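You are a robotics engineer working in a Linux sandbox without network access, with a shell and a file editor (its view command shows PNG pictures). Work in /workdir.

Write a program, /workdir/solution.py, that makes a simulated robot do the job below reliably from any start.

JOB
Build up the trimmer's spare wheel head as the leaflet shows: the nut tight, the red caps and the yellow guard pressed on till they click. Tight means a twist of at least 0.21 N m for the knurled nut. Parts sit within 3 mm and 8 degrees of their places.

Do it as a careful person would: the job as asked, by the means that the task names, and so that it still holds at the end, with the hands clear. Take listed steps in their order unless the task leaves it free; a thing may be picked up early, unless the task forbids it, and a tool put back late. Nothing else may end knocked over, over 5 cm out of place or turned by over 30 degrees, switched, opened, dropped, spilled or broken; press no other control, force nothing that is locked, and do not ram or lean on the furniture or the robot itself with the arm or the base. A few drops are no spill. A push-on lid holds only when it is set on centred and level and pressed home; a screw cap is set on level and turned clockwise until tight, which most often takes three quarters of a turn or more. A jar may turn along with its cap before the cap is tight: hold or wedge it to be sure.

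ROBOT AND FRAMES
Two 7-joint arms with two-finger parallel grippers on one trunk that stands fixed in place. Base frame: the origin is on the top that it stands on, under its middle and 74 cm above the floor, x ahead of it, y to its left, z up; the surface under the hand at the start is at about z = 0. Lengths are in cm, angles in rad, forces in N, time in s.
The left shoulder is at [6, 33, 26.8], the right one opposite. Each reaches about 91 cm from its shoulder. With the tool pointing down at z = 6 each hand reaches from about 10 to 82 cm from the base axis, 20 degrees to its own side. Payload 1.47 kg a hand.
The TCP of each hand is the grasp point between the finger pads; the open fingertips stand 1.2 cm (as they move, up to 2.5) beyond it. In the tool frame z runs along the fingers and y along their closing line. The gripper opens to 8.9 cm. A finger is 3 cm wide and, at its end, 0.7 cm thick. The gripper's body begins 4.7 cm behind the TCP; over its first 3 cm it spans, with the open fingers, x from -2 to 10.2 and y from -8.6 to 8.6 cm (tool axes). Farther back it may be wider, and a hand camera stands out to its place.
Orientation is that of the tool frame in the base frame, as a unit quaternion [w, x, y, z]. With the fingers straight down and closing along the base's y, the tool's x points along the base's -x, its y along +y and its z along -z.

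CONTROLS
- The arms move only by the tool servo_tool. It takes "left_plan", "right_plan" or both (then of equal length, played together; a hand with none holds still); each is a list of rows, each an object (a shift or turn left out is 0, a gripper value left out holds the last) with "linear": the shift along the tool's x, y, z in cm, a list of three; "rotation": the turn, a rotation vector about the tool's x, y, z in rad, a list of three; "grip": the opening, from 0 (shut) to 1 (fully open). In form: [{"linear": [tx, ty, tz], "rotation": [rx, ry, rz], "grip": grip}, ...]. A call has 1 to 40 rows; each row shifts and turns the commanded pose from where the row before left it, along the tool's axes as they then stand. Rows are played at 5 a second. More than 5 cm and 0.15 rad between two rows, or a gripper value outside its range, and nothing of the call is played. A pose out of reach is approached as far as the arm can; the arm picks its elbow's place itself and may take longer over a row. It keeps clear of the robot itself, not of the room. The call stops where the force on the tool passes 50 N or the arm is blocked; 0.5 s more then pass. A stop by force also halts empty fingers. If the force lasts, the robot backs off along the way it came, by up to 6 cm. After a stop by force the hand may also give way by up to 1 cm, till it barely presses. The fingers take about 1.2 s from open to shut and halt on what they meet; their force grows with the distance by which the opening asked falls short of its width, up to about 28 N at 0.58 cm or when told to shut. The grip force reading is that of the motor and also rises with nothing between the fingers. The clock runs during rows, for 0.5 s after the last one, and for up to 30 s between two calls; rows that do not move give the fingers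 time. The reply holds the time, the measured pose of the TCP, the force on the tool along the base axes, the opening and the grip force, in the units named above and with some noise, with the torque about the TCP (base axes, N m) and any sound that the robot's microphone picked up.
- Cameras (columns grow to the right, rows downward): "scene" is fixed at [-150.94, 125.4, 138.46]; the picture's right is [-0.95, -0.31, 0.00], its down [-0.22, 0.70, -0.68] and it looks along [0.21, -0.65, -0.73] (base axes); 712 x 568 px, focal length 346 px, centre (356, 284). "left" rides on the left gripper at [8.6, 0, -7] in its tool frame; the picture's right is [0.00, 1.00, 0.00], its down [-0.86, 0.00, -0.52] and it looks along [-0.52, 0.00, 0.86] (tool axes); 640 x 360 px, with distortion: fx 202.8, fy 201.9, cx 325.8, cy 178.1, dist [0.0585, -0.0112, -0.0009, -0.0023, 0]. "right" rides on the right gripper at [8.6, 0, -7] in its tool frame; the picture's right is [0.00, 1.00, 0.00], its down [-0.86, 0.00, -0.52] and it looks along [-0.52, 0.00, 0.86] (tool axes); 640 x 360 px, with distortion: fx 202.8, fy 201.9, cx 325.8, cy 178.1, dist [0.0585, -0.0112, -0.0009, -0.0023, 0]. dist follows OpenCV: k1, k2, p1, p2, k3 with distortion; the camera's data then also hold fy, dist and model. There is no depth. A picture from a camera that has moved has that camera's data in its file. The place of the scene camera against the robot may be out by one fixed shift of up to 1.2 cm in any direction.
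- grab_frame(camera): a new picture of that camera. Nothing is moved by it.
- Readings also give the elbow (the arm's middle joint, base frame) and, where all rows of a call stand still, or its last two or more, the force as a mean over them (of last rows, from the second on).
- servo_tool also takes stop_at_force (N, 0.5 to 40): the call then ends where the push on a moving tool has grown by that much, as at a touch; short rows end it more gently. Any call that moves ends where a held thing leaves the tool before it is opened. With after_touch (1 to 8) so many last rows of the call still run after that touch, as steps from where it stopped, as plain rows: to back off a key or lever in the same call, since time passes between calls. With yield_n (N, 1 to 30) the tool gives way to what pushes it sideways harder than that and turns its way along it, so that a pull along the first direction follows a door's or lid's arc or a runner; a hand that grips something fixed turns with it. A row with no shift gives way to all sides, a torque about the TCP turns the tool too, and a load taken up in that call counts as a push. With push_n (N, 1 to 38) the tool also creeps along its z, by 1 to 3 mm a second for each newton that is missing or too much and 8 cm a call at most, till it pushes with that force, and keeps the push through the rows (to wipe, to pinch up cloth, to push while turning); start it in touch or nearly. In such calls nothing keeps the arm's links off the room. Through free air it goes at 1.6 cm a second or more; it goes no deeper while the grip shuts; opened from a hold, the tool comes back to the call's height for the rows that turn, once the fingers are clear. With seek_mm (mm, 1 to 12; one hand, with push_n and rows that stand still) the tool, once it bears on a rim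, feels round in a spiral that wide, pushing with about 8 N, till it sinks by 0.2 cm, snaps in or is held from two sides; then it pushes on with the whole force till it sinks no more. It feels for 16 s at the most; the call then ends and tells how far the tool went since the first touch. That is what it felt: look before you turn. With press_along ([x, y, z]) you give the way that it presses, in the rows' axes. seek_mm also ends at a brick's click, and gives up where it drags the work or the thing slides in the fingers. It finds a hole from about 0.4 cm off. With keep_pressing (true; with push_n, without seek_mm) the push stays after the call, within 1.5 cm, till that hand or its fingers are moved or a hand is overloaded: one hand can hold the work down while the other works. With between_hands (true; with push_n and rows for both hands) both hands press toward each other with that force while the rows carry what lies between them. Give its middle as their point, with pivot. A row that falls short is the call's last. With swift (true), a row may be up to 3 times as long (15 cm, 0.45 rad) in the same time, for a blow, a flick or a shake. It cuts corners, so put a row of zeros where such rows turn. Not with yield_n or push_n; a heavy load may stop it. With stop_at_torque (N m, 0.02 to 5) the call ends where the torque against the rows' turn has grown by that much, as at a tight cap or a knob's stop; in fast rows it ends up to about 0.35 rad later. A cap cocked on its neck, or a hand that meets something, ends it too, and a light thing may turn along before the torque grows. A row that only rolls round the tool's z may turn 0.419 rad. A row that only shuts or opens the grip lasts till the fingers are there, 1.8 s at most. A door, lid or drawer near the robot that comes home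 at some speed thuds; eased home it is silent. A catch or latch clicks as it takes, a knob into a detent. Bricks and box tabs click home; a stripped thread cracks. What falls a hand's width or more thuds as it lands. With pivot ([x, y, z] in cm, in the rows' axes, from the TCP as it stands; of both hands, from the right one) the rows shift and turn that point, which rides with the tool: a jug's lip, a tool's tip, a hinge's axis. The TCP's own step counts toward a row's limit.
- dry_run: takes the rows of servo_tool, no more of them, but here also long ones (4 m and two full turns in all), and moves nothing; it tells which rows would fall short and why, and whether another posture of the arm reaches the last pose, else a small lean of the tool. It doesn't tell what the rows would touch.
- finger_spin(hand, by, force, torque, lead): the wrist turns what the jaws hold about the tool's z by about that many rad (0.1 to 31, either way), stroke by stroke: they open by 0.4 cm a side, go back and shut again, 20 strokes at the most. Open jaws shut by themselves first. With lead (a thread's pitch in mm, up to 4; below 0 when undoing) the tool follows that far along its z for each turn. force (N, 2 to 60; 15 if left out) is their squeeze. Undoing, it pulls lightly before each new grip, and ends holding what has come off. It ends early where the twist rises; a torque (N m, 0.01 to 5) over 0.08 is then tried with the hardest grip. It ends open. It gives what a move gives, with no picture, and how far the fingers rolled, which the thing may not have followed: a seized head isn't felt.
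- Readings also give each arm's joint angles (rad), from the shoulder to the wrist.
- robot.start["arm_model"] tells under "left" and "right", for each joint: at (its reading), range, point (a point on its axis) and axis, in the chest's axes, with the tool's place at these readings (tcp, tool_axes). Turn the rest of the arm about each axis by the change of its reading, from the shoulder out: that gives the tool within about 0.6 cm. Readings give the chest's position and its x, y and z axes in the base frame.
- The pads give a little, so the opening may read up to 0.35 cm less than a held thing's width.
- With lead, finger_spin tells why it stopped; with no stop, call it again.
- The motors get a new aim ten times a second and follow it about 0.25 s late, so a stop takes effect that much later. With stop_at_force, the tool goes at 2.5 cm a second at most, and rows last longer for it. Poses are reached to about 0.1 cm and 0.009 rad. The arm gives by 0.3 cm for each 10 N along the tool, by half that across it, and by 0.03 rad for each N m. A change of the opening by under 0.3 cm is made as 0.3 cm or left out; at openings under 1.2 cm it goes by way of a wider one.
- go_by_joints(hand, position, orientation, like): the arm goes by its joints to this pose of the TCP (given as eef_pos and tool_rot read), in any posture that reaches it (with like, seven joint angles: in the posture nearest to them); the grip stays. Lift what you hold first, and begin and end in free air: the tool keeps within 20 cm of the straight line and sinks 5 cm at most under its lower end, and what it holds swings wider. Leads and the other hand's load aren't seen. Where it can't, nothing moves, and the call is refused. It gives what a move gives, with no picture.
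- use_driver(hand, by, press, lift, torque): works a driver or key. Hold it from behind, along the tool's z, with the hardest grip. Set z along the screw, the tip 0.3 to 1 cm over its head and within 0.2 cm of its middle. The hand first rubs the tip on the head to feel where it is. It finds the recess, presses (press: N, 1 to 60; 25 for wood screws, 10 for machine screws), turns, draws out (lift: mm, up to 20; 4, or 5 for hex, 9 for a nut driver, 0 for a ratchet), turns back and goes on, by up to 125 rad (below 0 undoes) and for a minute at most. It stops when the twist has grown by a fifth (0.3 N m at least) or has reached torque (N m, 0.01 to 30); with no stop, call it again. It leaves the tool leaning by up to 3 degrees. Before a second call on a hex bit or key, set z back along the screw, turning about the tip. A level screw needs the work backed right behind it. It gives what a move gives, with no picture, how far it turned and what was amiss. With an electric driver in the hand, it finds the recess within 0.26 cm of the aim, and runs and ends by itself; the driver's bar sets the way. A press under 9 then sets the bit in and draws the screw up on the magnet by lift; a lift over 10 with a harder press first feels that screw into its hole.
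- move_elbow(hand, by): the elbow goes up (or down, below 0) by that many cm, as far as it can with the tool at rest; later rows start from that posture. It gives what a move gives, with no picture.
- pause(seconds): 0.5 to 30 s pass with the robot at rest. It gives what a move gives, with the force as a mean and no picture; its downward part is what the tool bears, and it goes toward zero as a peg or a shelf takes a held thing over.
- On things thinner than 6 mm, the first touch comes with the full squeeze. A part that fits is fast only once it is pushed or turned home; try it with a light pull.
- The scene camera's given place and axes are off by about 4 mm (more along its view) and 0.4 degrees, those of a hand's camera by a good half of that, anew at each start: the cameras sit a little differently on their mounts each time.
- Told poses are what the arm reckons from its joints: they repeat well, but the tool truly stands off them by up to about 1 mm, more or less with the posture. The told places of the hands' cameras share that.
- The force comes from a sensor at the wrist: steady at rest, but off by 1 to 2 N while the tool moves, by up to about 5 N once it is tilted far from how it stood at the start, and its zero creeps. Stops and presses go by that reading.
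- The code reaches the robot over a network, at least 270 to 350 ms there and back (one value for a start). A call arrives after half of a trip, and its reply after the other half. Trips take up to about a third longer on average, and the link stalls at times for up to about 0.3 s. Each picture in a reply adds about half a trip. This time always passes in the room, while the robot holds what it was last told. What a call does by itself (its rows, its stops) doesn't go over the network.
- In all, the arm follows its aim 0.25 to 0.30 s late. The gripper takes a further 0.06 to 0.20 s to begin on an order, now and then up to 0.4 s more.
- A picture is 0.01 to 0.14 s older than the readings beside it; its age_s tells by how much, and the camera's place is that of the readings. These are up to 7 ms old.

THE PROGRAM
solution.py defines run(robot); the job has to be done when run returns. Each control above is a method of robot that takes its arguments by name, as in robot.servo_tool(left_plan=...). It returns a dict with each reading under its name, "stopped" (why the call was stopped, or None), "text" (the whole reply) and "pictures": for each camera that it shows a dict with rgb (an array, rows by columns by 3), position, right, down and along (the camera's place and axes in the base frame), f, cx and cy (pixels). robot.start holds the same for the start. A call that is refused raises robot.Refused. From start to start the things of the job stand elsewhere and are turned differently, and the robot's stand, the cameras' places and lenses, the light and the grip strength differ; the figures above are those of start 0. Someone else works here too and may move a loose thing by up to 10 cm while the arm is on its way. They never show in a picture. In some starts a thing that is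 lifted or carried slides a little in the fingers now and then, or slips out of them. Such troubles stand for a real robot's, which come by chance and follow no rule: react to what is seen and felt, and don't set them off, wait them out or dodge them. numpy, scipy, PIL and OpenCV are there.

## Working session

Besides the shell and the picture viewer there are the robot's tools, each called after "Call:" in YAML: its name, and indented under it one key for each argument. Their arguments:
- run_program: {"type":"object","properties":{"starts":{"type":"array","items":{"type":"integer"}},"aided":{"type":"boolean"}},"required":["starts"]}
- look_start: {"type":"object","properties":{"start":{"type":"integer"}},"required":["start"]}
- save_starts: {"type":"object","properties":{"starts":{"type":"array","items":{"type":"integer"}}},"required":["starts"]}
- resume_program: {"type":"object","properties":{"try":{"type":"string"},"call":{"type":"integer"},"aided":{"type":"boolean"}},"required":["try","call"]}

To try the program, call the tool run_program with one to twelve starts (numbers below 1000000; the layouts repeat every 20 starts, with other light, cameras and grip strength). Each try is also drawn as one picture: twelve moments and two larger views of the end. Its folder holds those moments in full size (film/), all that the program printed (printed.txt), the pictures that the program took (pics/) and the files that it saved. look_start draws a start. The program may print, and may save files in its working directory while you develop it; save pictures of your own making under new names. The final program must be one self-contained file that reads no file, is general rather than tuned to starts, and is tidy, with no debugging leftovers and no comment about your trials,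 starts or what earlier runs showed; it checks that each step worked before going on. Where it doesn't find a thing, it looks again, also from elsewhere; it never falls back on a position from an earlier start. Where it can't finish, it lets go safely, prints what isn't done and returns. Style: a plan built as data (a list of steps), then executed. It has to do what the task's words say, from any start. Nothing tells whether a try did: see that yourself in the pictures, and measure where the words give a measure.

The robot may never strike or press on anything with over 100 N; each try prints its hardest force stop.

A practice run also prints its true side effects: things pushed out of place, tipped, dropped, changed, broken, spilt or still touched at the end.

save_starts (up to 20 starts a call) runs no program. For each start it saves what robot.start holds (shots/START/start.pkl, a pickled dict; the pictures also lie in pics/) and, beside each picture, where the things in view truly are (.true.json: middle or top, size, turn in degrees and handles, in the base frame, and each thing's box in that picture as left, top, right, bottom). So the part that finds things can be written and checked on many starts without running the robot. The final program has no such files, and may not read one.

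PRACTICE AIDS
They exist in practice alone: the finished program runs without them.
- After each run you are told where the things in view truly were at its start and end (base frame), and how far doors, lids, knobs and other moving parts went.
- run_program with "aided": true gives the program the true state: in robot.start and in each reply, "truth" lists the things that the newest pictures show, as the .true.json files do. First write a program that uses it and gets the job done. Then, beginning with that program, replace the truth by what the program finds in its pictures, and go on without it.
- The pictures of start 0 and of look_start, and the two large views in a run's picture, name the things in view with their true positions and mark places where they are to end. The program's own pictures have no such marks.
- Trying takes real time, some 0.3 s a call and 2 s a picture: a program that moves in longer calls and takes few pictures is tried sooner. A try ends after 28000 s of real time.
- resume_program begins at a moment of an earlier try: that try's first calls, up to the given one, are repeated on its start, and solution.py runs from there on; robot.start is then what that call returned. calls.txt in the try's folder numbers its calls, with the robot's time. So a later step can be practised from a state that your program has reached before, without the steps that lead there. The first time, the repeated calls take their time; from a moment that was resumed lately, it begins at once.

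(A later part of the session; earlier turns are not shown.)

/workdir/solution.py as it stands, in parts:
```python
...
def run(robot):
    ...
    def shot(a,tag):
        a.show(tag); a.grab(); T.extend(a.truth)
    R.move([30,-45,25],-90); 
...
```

Call:
run_program:
  starts: [0,1,2,3,4,5,6,7,8,9]
  aided: true

```text
start 0: the program ran to its end; ended at 26 s after 13 calls; force stops 0; side effects: none; picture: runs/008_start0/film.png
truly, at the start (base frame, cm): flanged bush middle [36.6, -26.3, 1.9], turned -84.0 degrees; dust shield middle [35.9, 30.3, 2.6], turned 82.0 degrees; spare feed wheel middle [36.1, -20.2, 1.5], turned -166.0 degrees; spare pinch wheel middle [36.2, -15.0, 1.5], turned -94.0 degrees; edge guide middle [28.5, 29.9, 1.7], turned 104.0 degrees; spindle cap middle [28.5, 38.7, 1.7], turned 148.0 degrees; knurled nut middle [29.9, -20.0, 1.7], turned -94.0 degrees; finger guard middle [35.2, 42.3, 3.1], turned -92.0 degrees; wheel board middle [30.3, -20.6, 0.5], turned -94.0 degrees; wheel head leaflet middle [59.8, 8.2, 13.3], turned -91.0 degrees; head casting middle [33.0, 7.0, 3.7], turned -90.0 degrees; guard board middle [30.2, 36.3, 0.8], turned -92.0 degrees
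truly, at the end (base frame, cm): flanged bush middle [36.6, -26.3, 1.9], turned -84.0 degrees; dust shield middle [35.9, 30.3, 2.6], turned 82.0 degrees; spare feed wheel middle [36.1, -20.2, 1.5], turned -166.0 degrees; edge guide middle [28.5, 29.9, 1.7], turned 104.0 degrees; spindle cap middle [28.5, 38.7, 1.7], turned 148.0 degrees; knurled nut middle [29.9, -20.0, 1.7], turned -94.0 degrees; finger guard middle [35.2, 42.3, 3.1], turned -92.0 degrees; guard board middle [30.2, 36.3, 0.8], turned -92.0 degrees; wheel board middle [30.3, -20.6, 0.5], turned -94.0 degrees; head casting middle [33.0, 7.0, 3.7], turned -90.0 degrees
l s              t=6.7 p=[30.98  5.01 23.94] dr=[ 0.2 -0.1  0.2] F=[-0.5, 0.3, 0.2] M=[-0.06, -0.08, 0.0] gap=8.87 gf=0.0 q=[0.99, -0.32, -0.13, 2.33, -0.05, 1.13, -0.68] 
l leaflet        t=10.8 p=[32.97  6.98 26.02] dr=[-0.1 -0.1 -0. ] F=[-0.4, 0.1, 0.3] M=[-0.02, -0.05, 0.0] gap=8.87 gf=0.1 q=[1.17, -0.56, -0.2, 2.54, -0.58, 0.97, -1.86] 
l s              t=14.7 p=[30.96 25.   23.96] dr=[-0.2 -0.1  0.2] F=[-0.4, 0.1, 0.1] M=[0.0, -0.07, 0.0] gap=8.87 gf=0.0 q=[0.71, -0.81, -0.32, 2.63, -0.24, 1.29, -1.02] 
l s              t=18.0 p=[31.03 42.93 24.  ] dr=[-0.2  0.   0. ] F=[-0.4, 0.0, -0.2] M=[0.0, -0.07, 0.0] gap=8.87 gf=0.1 q=[0.5, -0.96, -0.66, 2.59, -0.53, 1.43, -1.4] 
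r s              t=21.9 p=[ 31.03 -12.04  23.99] dr=[ 0.2 -0.  -0.2] F=[0.0, -0.1, 0.0] M=[0.01, 0.0, 0.01] gap=8.87 gf=0.0 q=[0.52, -0.51, 0.15, 2.48, 0.08, 1.17, -0.95] 
r s              t=25.2 p=[ 31.09 -31.89  24.  ] dr=[ 0.2 -0.  -0.2] F=[-0.1, 0.0, 0.0] M=[0.0, -0.03, -0.01] gap=8.87 gf=0.1 q=[0.32, -0.83, -0.22, 2.66, -0.16, 1.3, -1.36]

start 1: the program ran to its end; ended at 24 s after 13 calls; force stops 0; side effects: none; picture: runs/008_start1/film.png
truly, at the start (base frame, cm): flanged bush middle [24.6, 30.7, 1.9], turned 156.0 degrees; flanged bush middle [35.3, -38.2, 1.9], turned -92.0 degrees; dust shield middle [25.8, 18.7, 1.9], turned -86.0 degrees; spare feed wheel middle [34.6, -32.7, 1.5], turned -112.0 degrees; spare pinch wheel middle [29.4, -26.5, 1.5], turned -82.0 degrees; edge guide middle [30.1, 31.9, 1.7], turned 89.0 degrees; spindle cap middle [27.5, -37.2, 1.7], turned -172.0 degrees; spindle cap middle [32.8, 22.1, 1.7], turned 10.0 degrees; knurled nut middle [26.1, -31.8, 1.7], turned 72.0 degrees; finger guard middle [36.5, 29.7, 3.1], turned 95.0 degrees; wheel head leaflet middle [56.9, 1.7, 13.3], turned -95.0 degrees; head casting middle [33.0, -3.0, 3.7], turned -90.0 degrees; wheel board middle [29.6, -31.4, 0.5], turned -92.0 degrees; guard board middle [32.0, 25.5, 0.8], turned -90.0 degrees
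truly, at the end (base frame, cm): flanged bush middle [24.6, 30.7, 1.9], turned 156.0 degrees; flanged bush middle [35.3, -38.2, 1.9], turned -92.0 degrees; dust shield middle [25.8, 18.7, 1.9], turned -86.0 degrees; spare feed wheel middle [34.6, -32.7, 1.5], turned -112.0 degrees; spare pinch wheel middle [29.4, -26.5, 1.5], turned -82.0 degrees; edge guide middle [30.1, 31.9, 1.7], turned 89.0 degrees; spindle cap middle [27.5, -37.2, 1.7], turned -172.0 degrees; knurled nut middle [26.1, -31.8, 1.7], turned 72.0 degrees; finger guard middle [36.5, 29.7, 3.1], turned 95.0 degrees; wheel board middle [29.6, -31.4, 0.5], turned -92.0 degrees; guard board middle [32.0, 25.5, 0.8], turned -90.0 degrees; head casting middle [33.0, -3.0, 3.7], turned -90.0 degrees; wheel head leaflet middle [56.9, 1.7, 13.3], turned -95.0 degrees
l s              t=6.5 p=[31.    4.95 24.01] dr=[0.2 0.1 0. ] F=[-0.2, -0.3, -0.7] M=[0.06, -0.02, 0.0] gap=8.87 gf=0.1 q=[0.46, -0.34, 0.35, 2.33, 0.12, 1.14, -0.84] 
l leaflet        t=10.5 p=[33.01 -3.05 25.97] dr=[ 0.1  0.  -0.1] F=[-0.4, -0.2, -0.2] M=[0.03, -0.06, 0.01] gap=8.87 gf=0.1 q=[0.64, -0.26, 0.41, 2.29, -0.35, 0.9, -1.89] 
l s              t=14.4 p=[30.97 24.93 23.93] dr=[-0.2  0.   0.1] F=[-0.2, -0.1, -0.2] M=[0.02, -0.03, 0.0] gap=8.87 gf=0.1 q=[0.29, -0.76, 0.02, 2.64, 0.02, 1.26, -1.27] 
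l s              t=16.7 p=[31.03 43.01 24.  ] dr=[-0.2 -0.1 -0.2] F=[0.0, -0.4, -0.1] M=[0.06, 0.0, -0.01] gap=8.87 gf=0.0 q=[0.07, -0.78, -0.36, 2.61, -0.26, 1.29, -1.7] 
r s              t=20.6 p=[ 31.03 -12.06  24.07] dr=[ 0.2  0.2 -0.2] F=[-0.2, 0.1, 0.1] M=[-0.01, -0.03, 0.0] gap=8.87 gf=0.1 q=[0.95, -0.52, -0.22, 2.47, -0.11, 1.18, -0.77] 
r s              t=23.8 p=[ 31.09 -31.88  23.98] dr=[0.1 0.2 0. ] F=[-0.2, -0.1, -0.1] M=[0.02, -0.03, 0.0] gap=8.87 gf=0.1 q=[0.68, -0.92, -0.48, 2.64, -0.38, 1.38, -1.12]

start 2: the program ran to its end; ended at 25 s after 13 calls; force stops 0; side effects: none; picture: runs/008_start2/film.png
truly, at the start (base frame, cm): flanged bush middle [40.2, 29.6, 1.0], turned -80.0 degrees; flanged bush middle [26.3, -11.0, 1.9], turned -173.0 degrees; dust shield middle [28.4, 38.5, 2.3], turned -178.0 degrees; spare feed wheel middle [20.7, -23.2, 1.5], turned 122.0 degrees; spare pinch wheel middle [31.8, -10.1, 1.5], turned -85.0 degrees; edge guide middle [20.8, 37.3, 1.7], turned 31.0 degrees; spindle cap middle [27.7, -23.0, 1.7], turned 99.0 degrees; spindle cap middle [24.5, 45.5, 1.7], turned -126.0 degrees; knurled nut middle [30.4, -14.9, 1.7], turned -158.0 degrees; finger guard middle [31.7, 46.7, 3.1], turned -90.0 degrees; wheel head leaflet middle [53.0, 7.2, 13.3], turned -89.0 degrees; wheel board middle [26.9, -16.6, 0.5], turned -85.0 degrees; head casting middle [28.0, 12.0, 3.7], turned -90.0 degrees; guard board middle [27.0, 40.5, 0.8], turned -90.0 degrees
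truly, at the end (base frame, cm): flanged bush middle [40.2, 29.6, 1.0], turned -80.0 degrees; dust shield middle [28.4, 38.5, 2.3], turned -178.0 degrees; spare feed wheel middle [20.7, -23.2, 1.5], turned 122.0 degrees; edge guide middle [20.8, 37.3, 1.7], turned 31.0 degrees; spindle cap middle [27.7, -23.0, 1.7], turned 99.0 degrees; spindle cap middle [24.5, 45.5, 1.7], turned -126.0 degrees; knurled nut middle [30.4, -14.9, 1.7], turned -158.0 degrees; finger guard middle [31.7, 46.7, 3.1], turned -90.0 degrees; guard board middle [27.0, 40.5, 0.8], turned -90.0 degrees; wheel board middle [26.9, -16.6, 0.5], turned -85.0 degrees; head casting middle [28.0, 12.0, 3.7], turned -90.0 degrees; wheel head leaflet middle [53.0, 7.2, 13.3], turned -89.0 degrees
l s              t=6.8 p=[30.99  4.92 23.94] dr=[-0.2 -0.1 -0. ] F=[-0.1, -0.3, -0.4] M=[0.05, -0.02, -0.01] gap=8.87 gf=0.1 q=[1.17, -0.34, -0.3, 2.34, -0.11, 1.13, -0.63] 
l leaflet        t=10.8 p=[32.96 11.97 25.91] dr=[ 0.  -0.1 -0.2] F=[-0.1, -0.2, -0.2] M=[0.04, -0.03, 0.02] gap=8.87 gf=0.2 q=[1.3, -0.76, -0.37, 2.64, -0.71, 1.08, -1.86] 
l s              t=14.9 p=[31.03 25.   23.95] dr=[-0.1  0.2 -0.1] F=[0.3, 0.1, -0.1] M=[0.0, 0.03, 0.0] gap=8.87 gf=0.0 q=[0.86, -0.84, -0.43, 2.62, -0.32, 1.32, -0.93] 
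l s              t=18.2 p=[31.05 42.96 23.95] dr=[ 0.   0.2 -0.2] F=[0.0, 0.0, -0.1] M=[0.0, -0.01, 0.0] gap=8.87 gf=0.0 q=[0.61, -1.03, -0.72, 2.57, -0.6, 1.49, -1.33] 
r s              t=21.7 p=[ 30.94 -11.96  23.99] dr=[ 0.   0.  -0.1] F=[-0.1, -0.4, -0.3] M=[0.05, -0.02, 0.0] gap=8.87 gf=0.0 q=[0.43, -0.52, 0.24, 2.48, 0.13, 1.18, -0.98] 
r s              t=24.4 p=[ 30.88 -32.    23.92] dr=[ 0.1 -0.1 -0.1] F=[-0.3, -0.4, 0.0] M=[0.05, -0.05, 0.01] gap=8.87 gf=0.2 q=[0.22, -0.83, -0.14, 2.67, -0.1, 1.3, -1.42]

start 3: the program ran to its end; ended at 25 s after 13 calls; force stops 0; side effects: none; picture: runs/008_start3/film.png
truly, at the start (base frame, cm): dust shield middle [33.0, 26.9, 2.6], turned -88.0 degrees; spare feed wheel middle [20.3, -23.7, 1.5], turned -4.0 degrees; spare pinch wheel middle [32.9, -21.8, 1.5], turned 8.0 degrees; edge guide middle [21.3, 29.5, 1.7], turned -88.0 degrees; spindle cap middle [24.3, -30.3, 1.7], turned -10.0 degrees; spindle cap middle [23.8, 34.7, 1.7], turned -112.0 degrees; knurled nut middle [25.3, -22.5, 1.7], turned 168.0 degrees; finger guard middle [29.2, 37.1, 3.1], turned -177.0 degrees; wheel board middle [27.0, -26.5, 0.5], turned -90.0 degrees; wheel head leaflet middle [53.5, -1.3, 13.3], turned -90.0 degrees; head casting middle [28.0, 2.0, 3.7], turned -90.0 degrees; guard board middle [27.1, 31.2, 0.8], turned -88.0 degrees
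truly, at the end (base frame, cm): flanged bush middle [20.3, -33.4, 1.9], turned 145.0 degrees; dust shield middle [33.0, 26.9, 2.6], turned -88.0 degrees; spare feed wheel middle [20.3, -23.7, 1.5], turned -4.0 degrees; spare pinch wheel middle [32.9, -21.8, 1.5], turned 8.0 degrees; edge guide middle [21.3, 29.5, 1.7], turned -88.0 degrees; spindle cap middle [24.3, -30.3, 1.7], turned -10.0 degrees; spindle cap middle [23.8, 34.7, 1.7], turned -112.0 degrees; knurled nut middle [25.3, -22.5, 1.7], turned 168.0 degrees; finger guard middle [29.2, 37.1, 3.1], turned -177.0 degrees; wheel board middle [27.0, -26.5, 0.5], turned -90.0 degrees; guard board middle [27.1, 31.2, 0.8], turned -88.0 degrees; head casting middle [28.0, 2.0, 3.7], turned -90.0 degrees; wheel head leaflet middle [53.5, -1.3, 13.3], turned -90.0 degrees
l s              t=6.7 p=[31.01  5.   23.98] dr=[0.2 0.1 0.1] F=[0.1, 0.0, 0.2] M=[0.01, 0.02, 0.0] gap=8.88 gf=0.0 q=[0.7, -0.32, 0.13, 2.33, 0.04, 1.14, -0.77] 
l leaflet        t=10.7 p=[33.03  1.94 26.02] dr=[ 0.2 -0.1 -0.1] F=[0.1, -0.1, -0.1] M=[-0.03, 0.02, 0.0] gap=8.88 gf=0.0 q=[0.87, -0.39, 0.14, 2.43, -0.4, 0.9, -1.92] 
l s              t=14.7 p=[30.97 25.   24.  ] dr=[-0.1  0.1 -0.1] F=[-0.2, 0.0, -0.1] M=[0.01, -0.01, 0.0] gap=8.88 gf=0.2 q=[0.47, -0.76, -0.13, 2.64, -0.09, 1.27, -1.17] 
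l s              t=17.2 p=[31.01 43.01 24.  ] dr=[-0.2  0.2 -0.2] F=[0.2, 0.0, 0.0] M=[-0.01, 0.04, 0.0] gap=8.88 gf=0.0 q=[0.26, -0.84, -0.5, 2.6, -0.37, 1.34, -1.58] 
r s              t=21.2 p=[ 31.01 -12.05  24.08] dr=[ 0.2 -0.   0.2] F=[0.1, -0.1, -0.2] M=[0.02, 0.02, 0.0] gap=8.88 gf=0.0 q=[0.87, -0.51, -0.15, 2.48, -0.08, 1.17, -0.81] 
r s              t=24.4 p=[ 31.05 -31.98  24.07] dr=[0.  0.  0.3] F=[0.0, 0.0, -0.4] M=[0.0, 0.0, 0.0] gap=8.88 gf=0.1 q=[0.61, -0.91, -0.44, 2.65, -0.35, 1.36, -1.17]

start 4: the program ran to its end; ended at 26 s after 13 calls; force stops 0; side effects: none; picture: runs/008_start4/film.png
truly, at the start (base frame, cm): flanged bush middle [44.3, 17.9, 1.0], turned 20.0 degrees; flanged bush middle [34.6, -17.2, 1.9], turned -135.0 degrees; dust shield middle [39.2, 28.8, 2.6], turned 29.0 degrees; spare feed wheel middle [31.4, -27.2, 1.5], turned 57.0 degrees; spare pinch wheel middle [30.0, -14.5, 1.5], turned -92.0 degrees; edge guide middle [25.3, 30.5, 1.7], turned -178.0 degrees; spindle cap middle [37.5, -26.6, 1.7], turned 162.0 degrees; spindle cap middle [31.3, 32.4, 1.7], turned 48.0 degrees; knurled nut middle [25.4, -20.7, 1.7], turned 156.0 degrees; finger guard middle [33.3, 40.7, 3.1], turned 116.0 degrees; wheel board middle [30.8, -20.3, 0.5], turned -93.0 degrees; head casting middle [33.0, 7.0, 3.7], turned -90.0 degrees; wheel head leaflet middle [59.2, 11.0, 13.3], turned -90.0 degrees; guard board middle [32.0, 35.5, 0.8], turned -90.0 degrees
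truly, at the end (base frame, cm): flanged bush middle [34.6, -17.2, 1.9], turned -135.0 degrees; dust shield middle [39.2, 28.8, 2.6], turned 29.0 degrees; spare feed wheel middle [31.4, -27.2, 1.5], turned 57.0 degrees; edge guide middle [25.3, 30.5, 1.7], turned -178.0 degrees; spindle cap middle [37.5, -26.6, 1.7], turned 162.0 degrees; spindle cap middle [31.3, 32.4, 1.7], turned 48.0 degrees; knurled nut middle [25.4, -20.7, 1.7], turned 156.0 degrees; finger guard middle [33.3, 40.7, 3.1], turned 116.0 degrees; guard board middle [32.0, 35.5, 0.8], turned -90.0 degrees; wheel board middle [30.8, -20.3, 0.5], turned -93.0 degrees; head casting middle [33.0, 7.0, 3.7], turned -90.0 degrees; wheel head leaflet middle [59.2, 11.0, 13.3], turned -90.0 degrees
l s              t=6.7 p=[30.98  5.01 23.96] dr=[ 0.1  0.2 -0. ] F=[-0.2, -0.1, 0.2] M=[0.0, -0.03, 0.0] gap=8.89 gf=0.1 q=[0.86, -0.32, -0.02, 2.33, -0.0, 1.13, -0.72] 
l leaflet        t=10.6 p=[32.92  7.02 25.98] dr=[-0.1 -0.2 -0. ] F=[0.4, -0.5, 0.2] M=[0.08, 0.07, 0.03] gap=8.89 gf=0.1 q=[1.05, -0.55, -0.1, 2.55, -0.51, 0.94, -1.91] 
l s              t=14.9 p=[30.99 25.03 23.94] dr=[-0.2 -0.1 -0.2] F=[0.3, 0.1, -0.5] M=[-0.02, 0.04, 0.0] gap=8.89 gf=0.1 q=[0.6, -0.78, -0.24, 2.64, -0.17, 1.28, -1.09] 
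l s              t=18.1 p=[31.09 42.95 24.01] dr=[-0.1 -0.1 -0.3] F=[0.1, -0.2, -0.2] M=[0.03, 0.01, -0.01] gap=8.89 gf=0.1 q=[0.39, -0.9, -0.59, 2.6, -0.46, 1.38, -1.48] 
r s              t=22.1 p=[ 31.06 -12.1   23.96] dr=[-0.2  0.   0. ] F=[-0.1, -0.2, -0.1] M=[0.02, -0.01, 0.0] gap=8.89 gf=0.1 q=[0.64, -0.5, 0.04, 2.48, 0.02, 1.17, -0.9] 
r s              t=25.3 p=[ 31.04 -31.92  24.05] dr=[-0.2  0.   0. ] F=[0.0, -0.3, 0.0] M=[0.03, 0.0, -0.01] gap=8.89 gf=0.0 q=[0.43, -0.85, -0.3, 2.66, -0.24, 1.32, -1.28]

start 5: the program ran to its end; ended at 31 s after 13 calls; force stops 0; side effects: none; picture: runs/008_start5/film.png
truly, at the start (base frame, cm): flanged bush middle [32.0, -40.6, 1.9], turned -150.0 degrees; dust shield middle [38.1, 16.6, 2.6], turned 174.0 degrees; spare feed wheel middle [26.5, -41.1, 1.5], turned -96.0 degrees; spare pinch wheel middle [37.0, -37.4, 1.5], turned -105.0 degrees; edge guide middle [28.4, 18.3, 1.7], turned 130.0 degrees; spindle cap middle [26.3, -36.8, 1.7], turned -179.0 degrees; knurled nut middle [26.1, -32.2, 1.7], turned 47.0 degrees; finger guard middle [35.5, 28.3, 3.1], turned 149.0 degrees; wheel board middle [31.6, -35.6, 0.5], turned -96.0 degrees; wheel head leaflet middle [58.3, -1.4, 13.3], turned -89.0 degrees; head casting middle [33.0, -8.0, 3.7], turned -90.0 degrees; guard board middle [32.0, 20.5, 0.8], turned -90.0 degrees
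truly, at the end (base frame, cm): flanged bush middle [32.0, -40.6, 1.9], turned -150.0 degrees; spare feed wheel middle [26.5, -41.1, 1.5], turned -96.0 degrees; spare pinch wheel middle [37.0, -37.4, 1.5], turned -105.0 degrees; edge guide middle [28.4, 18.3, 1.7], turned 130.0 degrees; spindle cap middle [26.3, -36.8, 1.7], turned -179.0 degrees; knurled nut middle [26.1, -32.2, 1.7], turned 47.0 degrees; finger guard middle [35.5, 28.3, 3.1], turned 149.0 degrees; wheel board middle [31.6, -35.6, 0.5], turned -96.0 degrees; guard board middle [32.0, 20.5, 0.8], turned -90.0 degrees; head casting middle [33.0, -8.0, 3.7], turned -90.0 degrees; wheel head leaflet middle [58.3, -1.4, 13.3], turned -89.0 degrees
l s              t=11.4 p=[30.94  5.03 24.  ] dr=[ 0.1 -0.2  0.2] F=[-0.8, 0.2, 0.0] M=[-0.03, -0.11, 0.0] gap=8.88 gf=0.1 q=[0.48, -0.35, 0.33, 2.33, 0.11, 1.14, -0.83] 
l leaflet        t=15.5 p=[32.93 -8.07 25.94] dr=[ 0.1 -0.1 -0.1] F=[-2.6, 1.4, 0.7] M=[-0.2, -0.31, -0.08] gap=8.88 gf=0.1 q=[0.65, -0.09, 0.48, 2.13, -0.44, 0.95, -1.78] 
l s              t=19.7 p=[30.85 25.03 24.02] dr=[-0.1  0.2  0. ] F=[-0.5, 0.9, 0.0] M=[-0.14, -0.06, 0.0] gap=8.88 gf=0.2 q=[0.29, -0.76, 0.01, 2.64, 0.01, 1.27, -1.27] 
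l s              t=22.9 p=[30.92 42.86 23.96] dr=[ 0.1  0.2 -0.2] F=[-0.8, 0.4, 0.3] M=[-0.06, -0.12, 0.0] gap=8.88 gf=0.0 q=[0.09, -0.79, -0.37, 2.61, -0.27, 1.3, -1.67] 
r s              t=26.9 p=[ 31.03 -12.06  24.06] dr=[ 0.2 -0.1 -0.2] F=[0.1, -0.1, 0.0] M=[0.02, 0.01, 0.0] gap=8.88 gf=0.0 q=[0.64, -0.51, 0.05, 2.48, 0.03, 1.17, -0.9] 
r s              t=30.1 p=[ 31.04 -31.89  24.06] dr=[-0.  -0.2  0.1] F=[0.0, 0.0, -0.1] M=[0.0, -0.01, 0.01] gap=8.88 gf=0.2 q=[0.41, -0.85, -0.29, 2.66, -0.22, 1.32, -1.3]

start 6: the program ran to its end; ended at 24 s after 13 calls; force stops 0; side effects: none; picture: runs/008_start6/film.png
truly, at the start (base frame, cm): flanged bush middle [34.7, -18.0, 1.9], turned 31.0 degrees; dust shield middle [37.6, 31.2, 2.6], turned -95.0 degrees; spare feed wheel middle [28.1, -14.8, 1.5], turned -165.0 degrees; spare pinch wheel middle [30.6, -25.8, 1.5], turned 102.0 degrees; edge guide middle [26.1, 34.5, 1.7], turned 129.0 degrees; spindle cap middle [27.3, 40.3, 1.7], turned 110.0 degrees; finger guard middle [34.5, 41.0, 3.1], turned 24.0 degrees; wheel head leaflet middle [57.9, 8.2, 13.3], turned -87.0 degrees; head casting middle [33.0, 7.0, 3.7], turned -90.0 degrees; wheel board middle [29.0, -21.0, 0.5], turned -88.0 degrees; guard board middle [32.2, 36.1, 0.8], turned -95.0 degrees
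truly, at the end (base frame, cm): flanged bush middle [18.0, 34.4, 0.8], turned -63.0 degrees; flanged bush middle [34.7, -18.0, 1.9], turned 31.0 degrees; dust shield middle [37.6, 31.2, 2.6], turned -95.0 degrees; spare pinch wheel middle [30.6, -25.8, 1.5], turned 102.0 degrees; edge guide middle [26.1, 34.5, 1.7], turned 129.0 degrees; spindle cap middle [26.5, -19.7, 1.7], turned 148.0 degrees; spindle cap middle [27.3, 40.3, 1.7], turned 110.0 degrees; knurled nut middle [25.6, -27.0, 1.7], turned -111.0 degrees; finger guard middle [34.5, 41.0, 3.1], turned 24.0 degrees; guard board middle [32.2, 36.1, 0.8], turned -95.0 degrees; wheel board middle [29.0, -21.0, 0.5], turned -88.0 degrees; head casting middle [33.0, 7.0, 3.7], turned -90.0 degrees
l s              t=6.6 p=[31.03  4.95 23.96] dr=[ 0.2 -0.2 -0.2] F=[0.2, 0.2, 0.0] M=[-0.02, 0.04, 0.0] gap=8.89 gf=0.1 q=[0.6, -0.33, 0.22, 2.33, 0.08, 1.13, -0.8] 
l leaflet        t=10.7 p=[32.96  7.01 25.89] dr=[-0.  -0.1  0.1] F=[0.1, 0.6, 0.8] M=[-0.05, 0.09, -0.04] gap=8.89 gf=0.1 q=[0.8, -0.56, 0.12, 2.57, -0.36, 0.89, -2.03] 
l s              t=14.7 p=[31.   25.   23.99] dr=[-0.2  0.2  0.1] F=[0.2, 0.0, 0.3] M=[0.01, 0.01, 0.01] gap=8.89 gf=0.0 q=[0.38, -0.76, -0.06, 2.64, -0.04, 1.26, -1.22] 
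l s              t=17.9 p=[31.01 42.89 23.96] dr=[-0.2  0.2 -0.2] F=[-0.2, 0.0, 0.0] M=[0.0, -0.03, 0.0] gap=8.89 gf=0.1 q=[0.18, -0.81, -0.44, 2.61, -0.32, 1.31, -1.62] 
r s              t=21.2 p=[ 30.95 -11.96  24.  ] dr=[0. 0. 0.] F=[-0.1, 0.1, -0.1] M=[-0.01, -0.01, 0.0] gap=8.89 gf=0.0 q=[0.86, -0.51, -0.14, 2.48, -0.07, 1.17, -0.8] 
r s              t=23.5 p=[ 30.95 -32.06  24.11] dr=[ 0.2 -0.1 -0.1] F=[0.0, -0.1, 0.3] M=[0.01, -0.02, -0.01] gap=8.89 gf=0.1 q=[0.62, -0.92, -0.45, 2.65, -0.35, 1.37, -1.16]

start 7: the program ran to its end; ended at 25 s after 13 calls; force stops 0; side effects: none; picture: runs/008_start7/film.png
truly, at the start (base frame, cm): flanged bush middle [17.3, 25.0, 1.0], turned -137.0 degrees; flanged bush middle [33.6, -18.9, 1.9], turned -109.0 degrees; dust shield middle [37.7, 31.0, 2.6], turned -90.0 degrees; spare feed wheel middle [29.8, -26.3, 1.5], turned 163.0 degrees; spare pinch wheel middle [28.5, -20.6, 1.5], turned -55.0 degrees; edge guide middle [25.9, 41.5, 1.7], turned 0.0 degrees; spindle cap middle [38.5, -19.8, 1.7], turned 107.0 degrees; spindle cap middle [31.7, 33.5, 1.7], turned -120.0 degrees; knurled nut middle [37.9, -26.2, 1.7], turned -3.0 degrees; finger guard middle [36.7, 41.7, 3.1], turned -90.0 degrees; head casting middle [33.0, 7.0, 3.7], turned -90.0 degrees; wheel board middle [33.5, -24.5, 0.5], turned -105.0 degrees; wheel head leaflet middle [59.6, 8.1, 13.3], turned -89.0 degrees; guard board middle [32.0, 35.5, 0.8], turned -90.0 degrees
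truly, at the end (base frame, cm): flanged bush middle [17.3, 25.0, 1.0], turned -137.0 degrees; flanged bush middle [33.6, -18.9, 1.9], turned -109.0 degrees; dust shield middle [37.7, 31.0, 2.6], turned -90.0 degrees; spare feed wheel middle [29.8, -26.3, 1.5], turned 163.0 degrees; spare pinch wheel middle [28.5, -20.6, 1.5], turned -55.0 degrees; edge guide middle [25.9, 41.5, 1.7], turned 0.0 degrees; spindle cap middle [38.5, -19.8, 1.7], turned 107.0 degrees; spindle cap middle [31.7, 33.5, 1.7], turned -120.0 degrees; knurled nut middle [37.9, -26.2, 1.7], turned -3.0 degrees; finger guard middle [36.7, 41.7, 3.1], turned -90.0 degrees; guard board middle [32.0, 35.5, 0.8], turned -90.0 degrees; wheel board middle [33.5, -24.5, 0.5], turned -105.0 degrees; head casting middle [33.0, 7.0, 3.7], turned -90.0 degrees
l s              t=6.6 p=[31.02  5.01 24.02] dr=[-0.1  0.1  0. ] F=[0.0, 0.2, 0.0] M=[-0.03, -0.01, 0.0] gap=8.88 gf=0.1 q=[0.87, -0.32, -0.02, 2.33, -0.01, 1.13, -0.72] ['head pan, tilt: [0.188, 1.068]']
l leaflet        t=10.6 p=[32.94  6.9  26.02] dr=[-0.1  0.   0.1] F=[0.0, -0.1, 0.0] M=[0.01, 0.0, 0.02] gap=8.88 gf=0.1 q=[1.05, -0.55, -0.1, 2.55, -0.51, 0.94, -1.91] ['head pan, tilt: [0.188, 1.068]']
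l s              t=14.6 p=[30.95 24.95 23.99] dr=[-0.1 -0.1 -0.2] F=[0.3, 0.2, 0.1] M=[-0.04, 0.05, 0.02] gap=8.88 gf=0.1 q=[0.62, -0.79, -0.25, 2.64, -0.18, 1.28, -1.08] ['head pan, tilt: [0.188, 1.068]']
l s              t=16.9 p=[30.99 43.03 24.01] dr=[-0.2  0.   0.1] F=[0.3, 0.5, 0.5] M=[-0.08, 0.03, 0.0] gap=8.88 gf=0.0 q=[0.39, -0.9, -0.59, 2.59, -0.46, 1.38, -1.48] ['head pan, tilt: [0.188, 1.068]']
r s              t=20.9 p=[ 31.   -12.07  24.02] dr=[-0.2  0.   0. ] F=[-0.3, 0.2, -0.2] M=[-0.03, -0.04, 0.0] gap=8.88 gf=0.0 q=[0.62, -0.5, 0.07, 2.48, 0.03, 1.17, -0.9] ['head pan, tilt: [0.188, 1.068]']
r s              t=24.2 p=[ 30.97 -31.96  24.  ] dr=[-0.2  0.   0. ] F=[-0.3, 0.1, 0.1] M=[-0.02, -0.04, 0.01] gap=8.88 gf=0.1 q=[0.4, -0.85, -0.28, 2.66, -0.22, 1.32, -1.3] ['head pan, tilt: [0.188, 1.068]']

start 8: the program ran to its end; ended at 26 s after 13 calls; force stops 0; side effects: none; picture: runs/008_start8/film.png
truly, at the start (base frame, cm): flanged bush middle [30.2, 24.4, 1.9], turned 12.0 degrees; flanged bush middle [36.4, -26.7, 1.9], turned -11.0 degrees; dust shield middle [37.3, 29.3, 2.6], turned -103.0 degrees; spare feed wheel middle [38.8, -20.9, 1.5], turned 20.0 degrees; spare pinch wheel middle [31.0, -27.3, 1.5], turned 180.0 degrees; edge guide middle [25.4, 33.1, 1.7], turned -15.0 degrees; spindle cap middle [33.3, -15.8, 1.7], turned -64.0 degrees; spindle cap middle [27.7, 42.3, 1.7], turned -103.0 degrees; knurled nut middle [28.3, -16.6, 1.7], turned -90.0 degrees; finger guard middle [33.0, 39.0, 3.1], turned -109.0 degrees; head casting middle [33.0, 7.0, 3.7], turned -90.0 degrees; wheel head leaflet middle [59.6, 2.1, 13.3], turned -90.0 degrees; guard board middle [32.7, 35.0, 0.8], turned -103.0 degrees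; wheel board middle [33.5, -20.8, 0.5], turned -84.0 degrees
truly, at the end (base frame, cm): flanged bush middle [30.2, 24.4, 1.9], turned 12.0 degrees; flanged bush middle [36.4, -26.7, 1.9], turned -11.0 degrees; dust shield middle [37.3, 29.3, 2.6], turned -103.0 degrees; spare feed wheel middle [38.8, -20.9, 1.5], turned 20.0 degrees; spare pinch wheel middle [31.0, -27.3, 1.5], turned 180.0 degrees; edge guide middle [25.4, 33.1, 1.7], turned -15.0 degrees; spindle cap middle [33.3, -15.8, 1.7], turned -64.0 degrees; spindle cap middle [27.7, 42.3, 1.7], turned -103.0 degrees; knurled nut middle [28.3, -16.6, 1.7], turned -90.0 degrees; finger guard middle [33.0, 39.0, 3.1], turned -109.0 degrees; guard board middle [32.7, 35.0, 0.8], turned -103.0 degrees; wheel board middle [33.5, -20.8, 0.5], turned -84.0 degrees; head casting middle [33.0, 7.0, 3.7], turned -90.0 degrees
l s              t=7.1 p=[30.98  4.93 23.94] dr=[-0.2  0.   0. ] F=[-0.1, -0.1, 0.2] M=[0.02, -0.01, 0.0] gap=8.87 gf=0.1 q=[0.6, -0.33, 0.22, 2.34, 0.08, 1.13, -0.8] ['head pan, tilt: [0.073, 1.04]']
l leaflet        t=11.1 p=[32.98  6.94 25.94] dr=[ 0.2 -0.2 -0.3] F=[0.2, -0.3, -0.2] M=[0.04, 0.01, 0.02] gap=8.87 gf=0.1 q=[0.8, -0.55, 0.13, 2.56, -0.36, 0.89, -2.03] ['head pan, tilt: [0.073, 1.04]']
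l s              t=15.2 p=[31.   24.97 23.93] dr=[0.  0.2 0.2] F=[0.4, -0.7, -0.1] M=[0.11, 0.06, 0.0] gap=8.87 gf=0.0 q=[0.38, -0.76, -0.06, 2.64, -0.04, 1.26, -1.22] ['head pan, tilt: [0.073, 1.04]']
l s              t=17.6 p=[31.03 43.05 23.95] dr=[-0.2  0.   0. ] F=[0.3, 0.1, -0.3] M=[0.0, 0.05, 0.0] gap=8.87 gf=0.0 q=[0.18, -0.81, -0.44, 2.61, -0.32, 1.31, -1.62] ['head pan, tilt: [0.073, 1.04]']
r s              t=21.6 p=[ 31.   -12.11  24.11] dr=[-0.1  0.1  0. ] F=[0.1, -0.1, 0.0] M=[0.02, 0.01, 0.0] gap=8.87 gf=0.0 q=[0.58, -0.51, 0.1, 2.48, 0.05, 1.18, -0.92] ['head pan, tilt: [0.073, 1.04]']
r s              t=24.9 p=[ 31.01 -31.96  24.08] dr=[-0.1  0.1  0. ] F=[0.2, -0.2, -0.1] M=[0.03, 0.03, 0.0] gap=8.87 gf=0.0 q=[0.37, -0.84, -0.26, 2.66, -0.2, 1.31, -1.32] ['head pan, tilt: [0.073, 1.04]']

start 9: the program ran to its end; ended at 31 s after 13 calls; force stops 0; side effects: none; picture: runs/008_start9/film.png
truly, at the start (base frame, cm): flanged bush middle [38.6, -31.3, 1.9], turned -169.0 degrees; dust shield middle [29.5, 31.6, 1.9], turned -135.0 degrees; spare feed wheel middle [32.1, -38.3, 1.5], turned 45.0 degrees; spare pinch wheel middle [26.9, -25.6, 1.5], turned 118.0 degrees; edge guide middle [26.3, 19.1, 1.7], turned -115.0 degrees; spindle cap middle [34.1, -26.5, 1.7], turned 34.0 degrees; spindle cap middle [32.8, 24.1, 1.7], turned -62.0 degrees; knurled nut middle [38.4, -35.9, 1.7], turned -87.0 degrees; finger guard middle [37.9, 30.0, 3.1], turned -94.0 degrees; wheel head leaflet middle [57.7, -7.4, 13.3], turned -87.0 degrees; head casting middle [33.0, -3.0, 3.7], turned -90.0 degrees; guard board middle [32.8, 24.1, 0.8], turned -94.0 degrees
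truly, at the end (base frame, cm): flanged bush middle [38.6, -31.3, 1.9], turned -169.0 degrees; dust shield middle [29.5, 31.6, 1.9], turned -135.0 degrees; spare feed wheel middle [32.1, -38.3, 1.5], turned 45.0 degrees; spare pinch wheel middle [26.9, -25.6, 1.5], turned 118.0 degrees; edge guide middle [26.3, 19.1, 1.7], turned -115.0 degrees; spindle cap middle [34.1, -26.5, 1.7], turned 34.0 degrees; knurled nut middle [38.4, -35.9, 1.7], turned -87.0 degrees; finger guard middle [37.9, 30.0, 3.1], turned -94.0 degrees; wheel board middle [33.0, -31.5, 0.5], turned -93.0 degrees; guard board middle [32.8, 24.1, 0.8], turned -94.0 degrees; head casting middle [33.0, -3.0, 3.7], turned -90.0 degrees; wheel head leaflet middle [57.7, -7.4, 13.3], turned -87.0 degrees
l s              t=11.5 p=[30.98  5.02 23.92] dr=[-0.  -0.2  0.3] F=[0.3, -0.5, -0.4] M=[0.08, 0.04, 0.0] gap=8.89 gf=0.0 q=[0.46, -0.35, 0.35, 2.34, 0.12, 1.13, -0.83] 
l leaflet        t=15.9 p=[32.95 -3.   25.99] dr=[ 0.1  0.  -0.1] F=[0.0, -0.5, 0.3] M=[0.05, -0.04, 0.01] gap=8.89 gf=0.1 q=[0.65, -0.26, 0.41, 2.29, -0.36, 0.9, -1.89] 
l s              t=19.9 p=[30.94 24.95 23.94] dr=[0. 0. 0.] F=[0.1, -0.5, 0.1] M=[0.07, 0.01, -0.01] gap=8.89 gf=0.1 q=[0.29, -0.76, 0.02, 2.64, 0.01, 1.26, -1.27] 
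l s              t=22.5 p=[31.   43.07 23.96] dr=[ 0.   0.  -0.1] F=[0.1, -0.2, 0.3] M=[0.04, 0.01, 0.0] gap=8.89 gf=0.1 q=[0.07, -0.78, -0.36, 2.62, -0.26, 1.29, -1.69] 
r s              t=26.6 p=[ 30.96 -12.06  24.03] dr=[-0.1  0.1  0. ] F=[-0.2, 0.0, 0.0] M=[0.0, -0.04, 0.0] gap=8.89 gf=0.0 q=[-0.12, -0.67, 0.68, 2.46, 0.42, 1.26, -1.26] 
r s              t=29.8 p=[ 31.05 -31.91  24.1 ] dr=[-0.1  0.1  0. ] F=[-0.1, 0.2, 0.2] M=[-0.03, -0.02, 0.0] gap=8.89 gf=0.0 q=[-0.25, -0.83, 0.23, 2.66, 0.17, 1.31, -1.71]
```

```bash
cd /workdir; sed -i 's/a.show(tag); a.grab()/a.grab()/' solution.py
```

```text
(no output)
```

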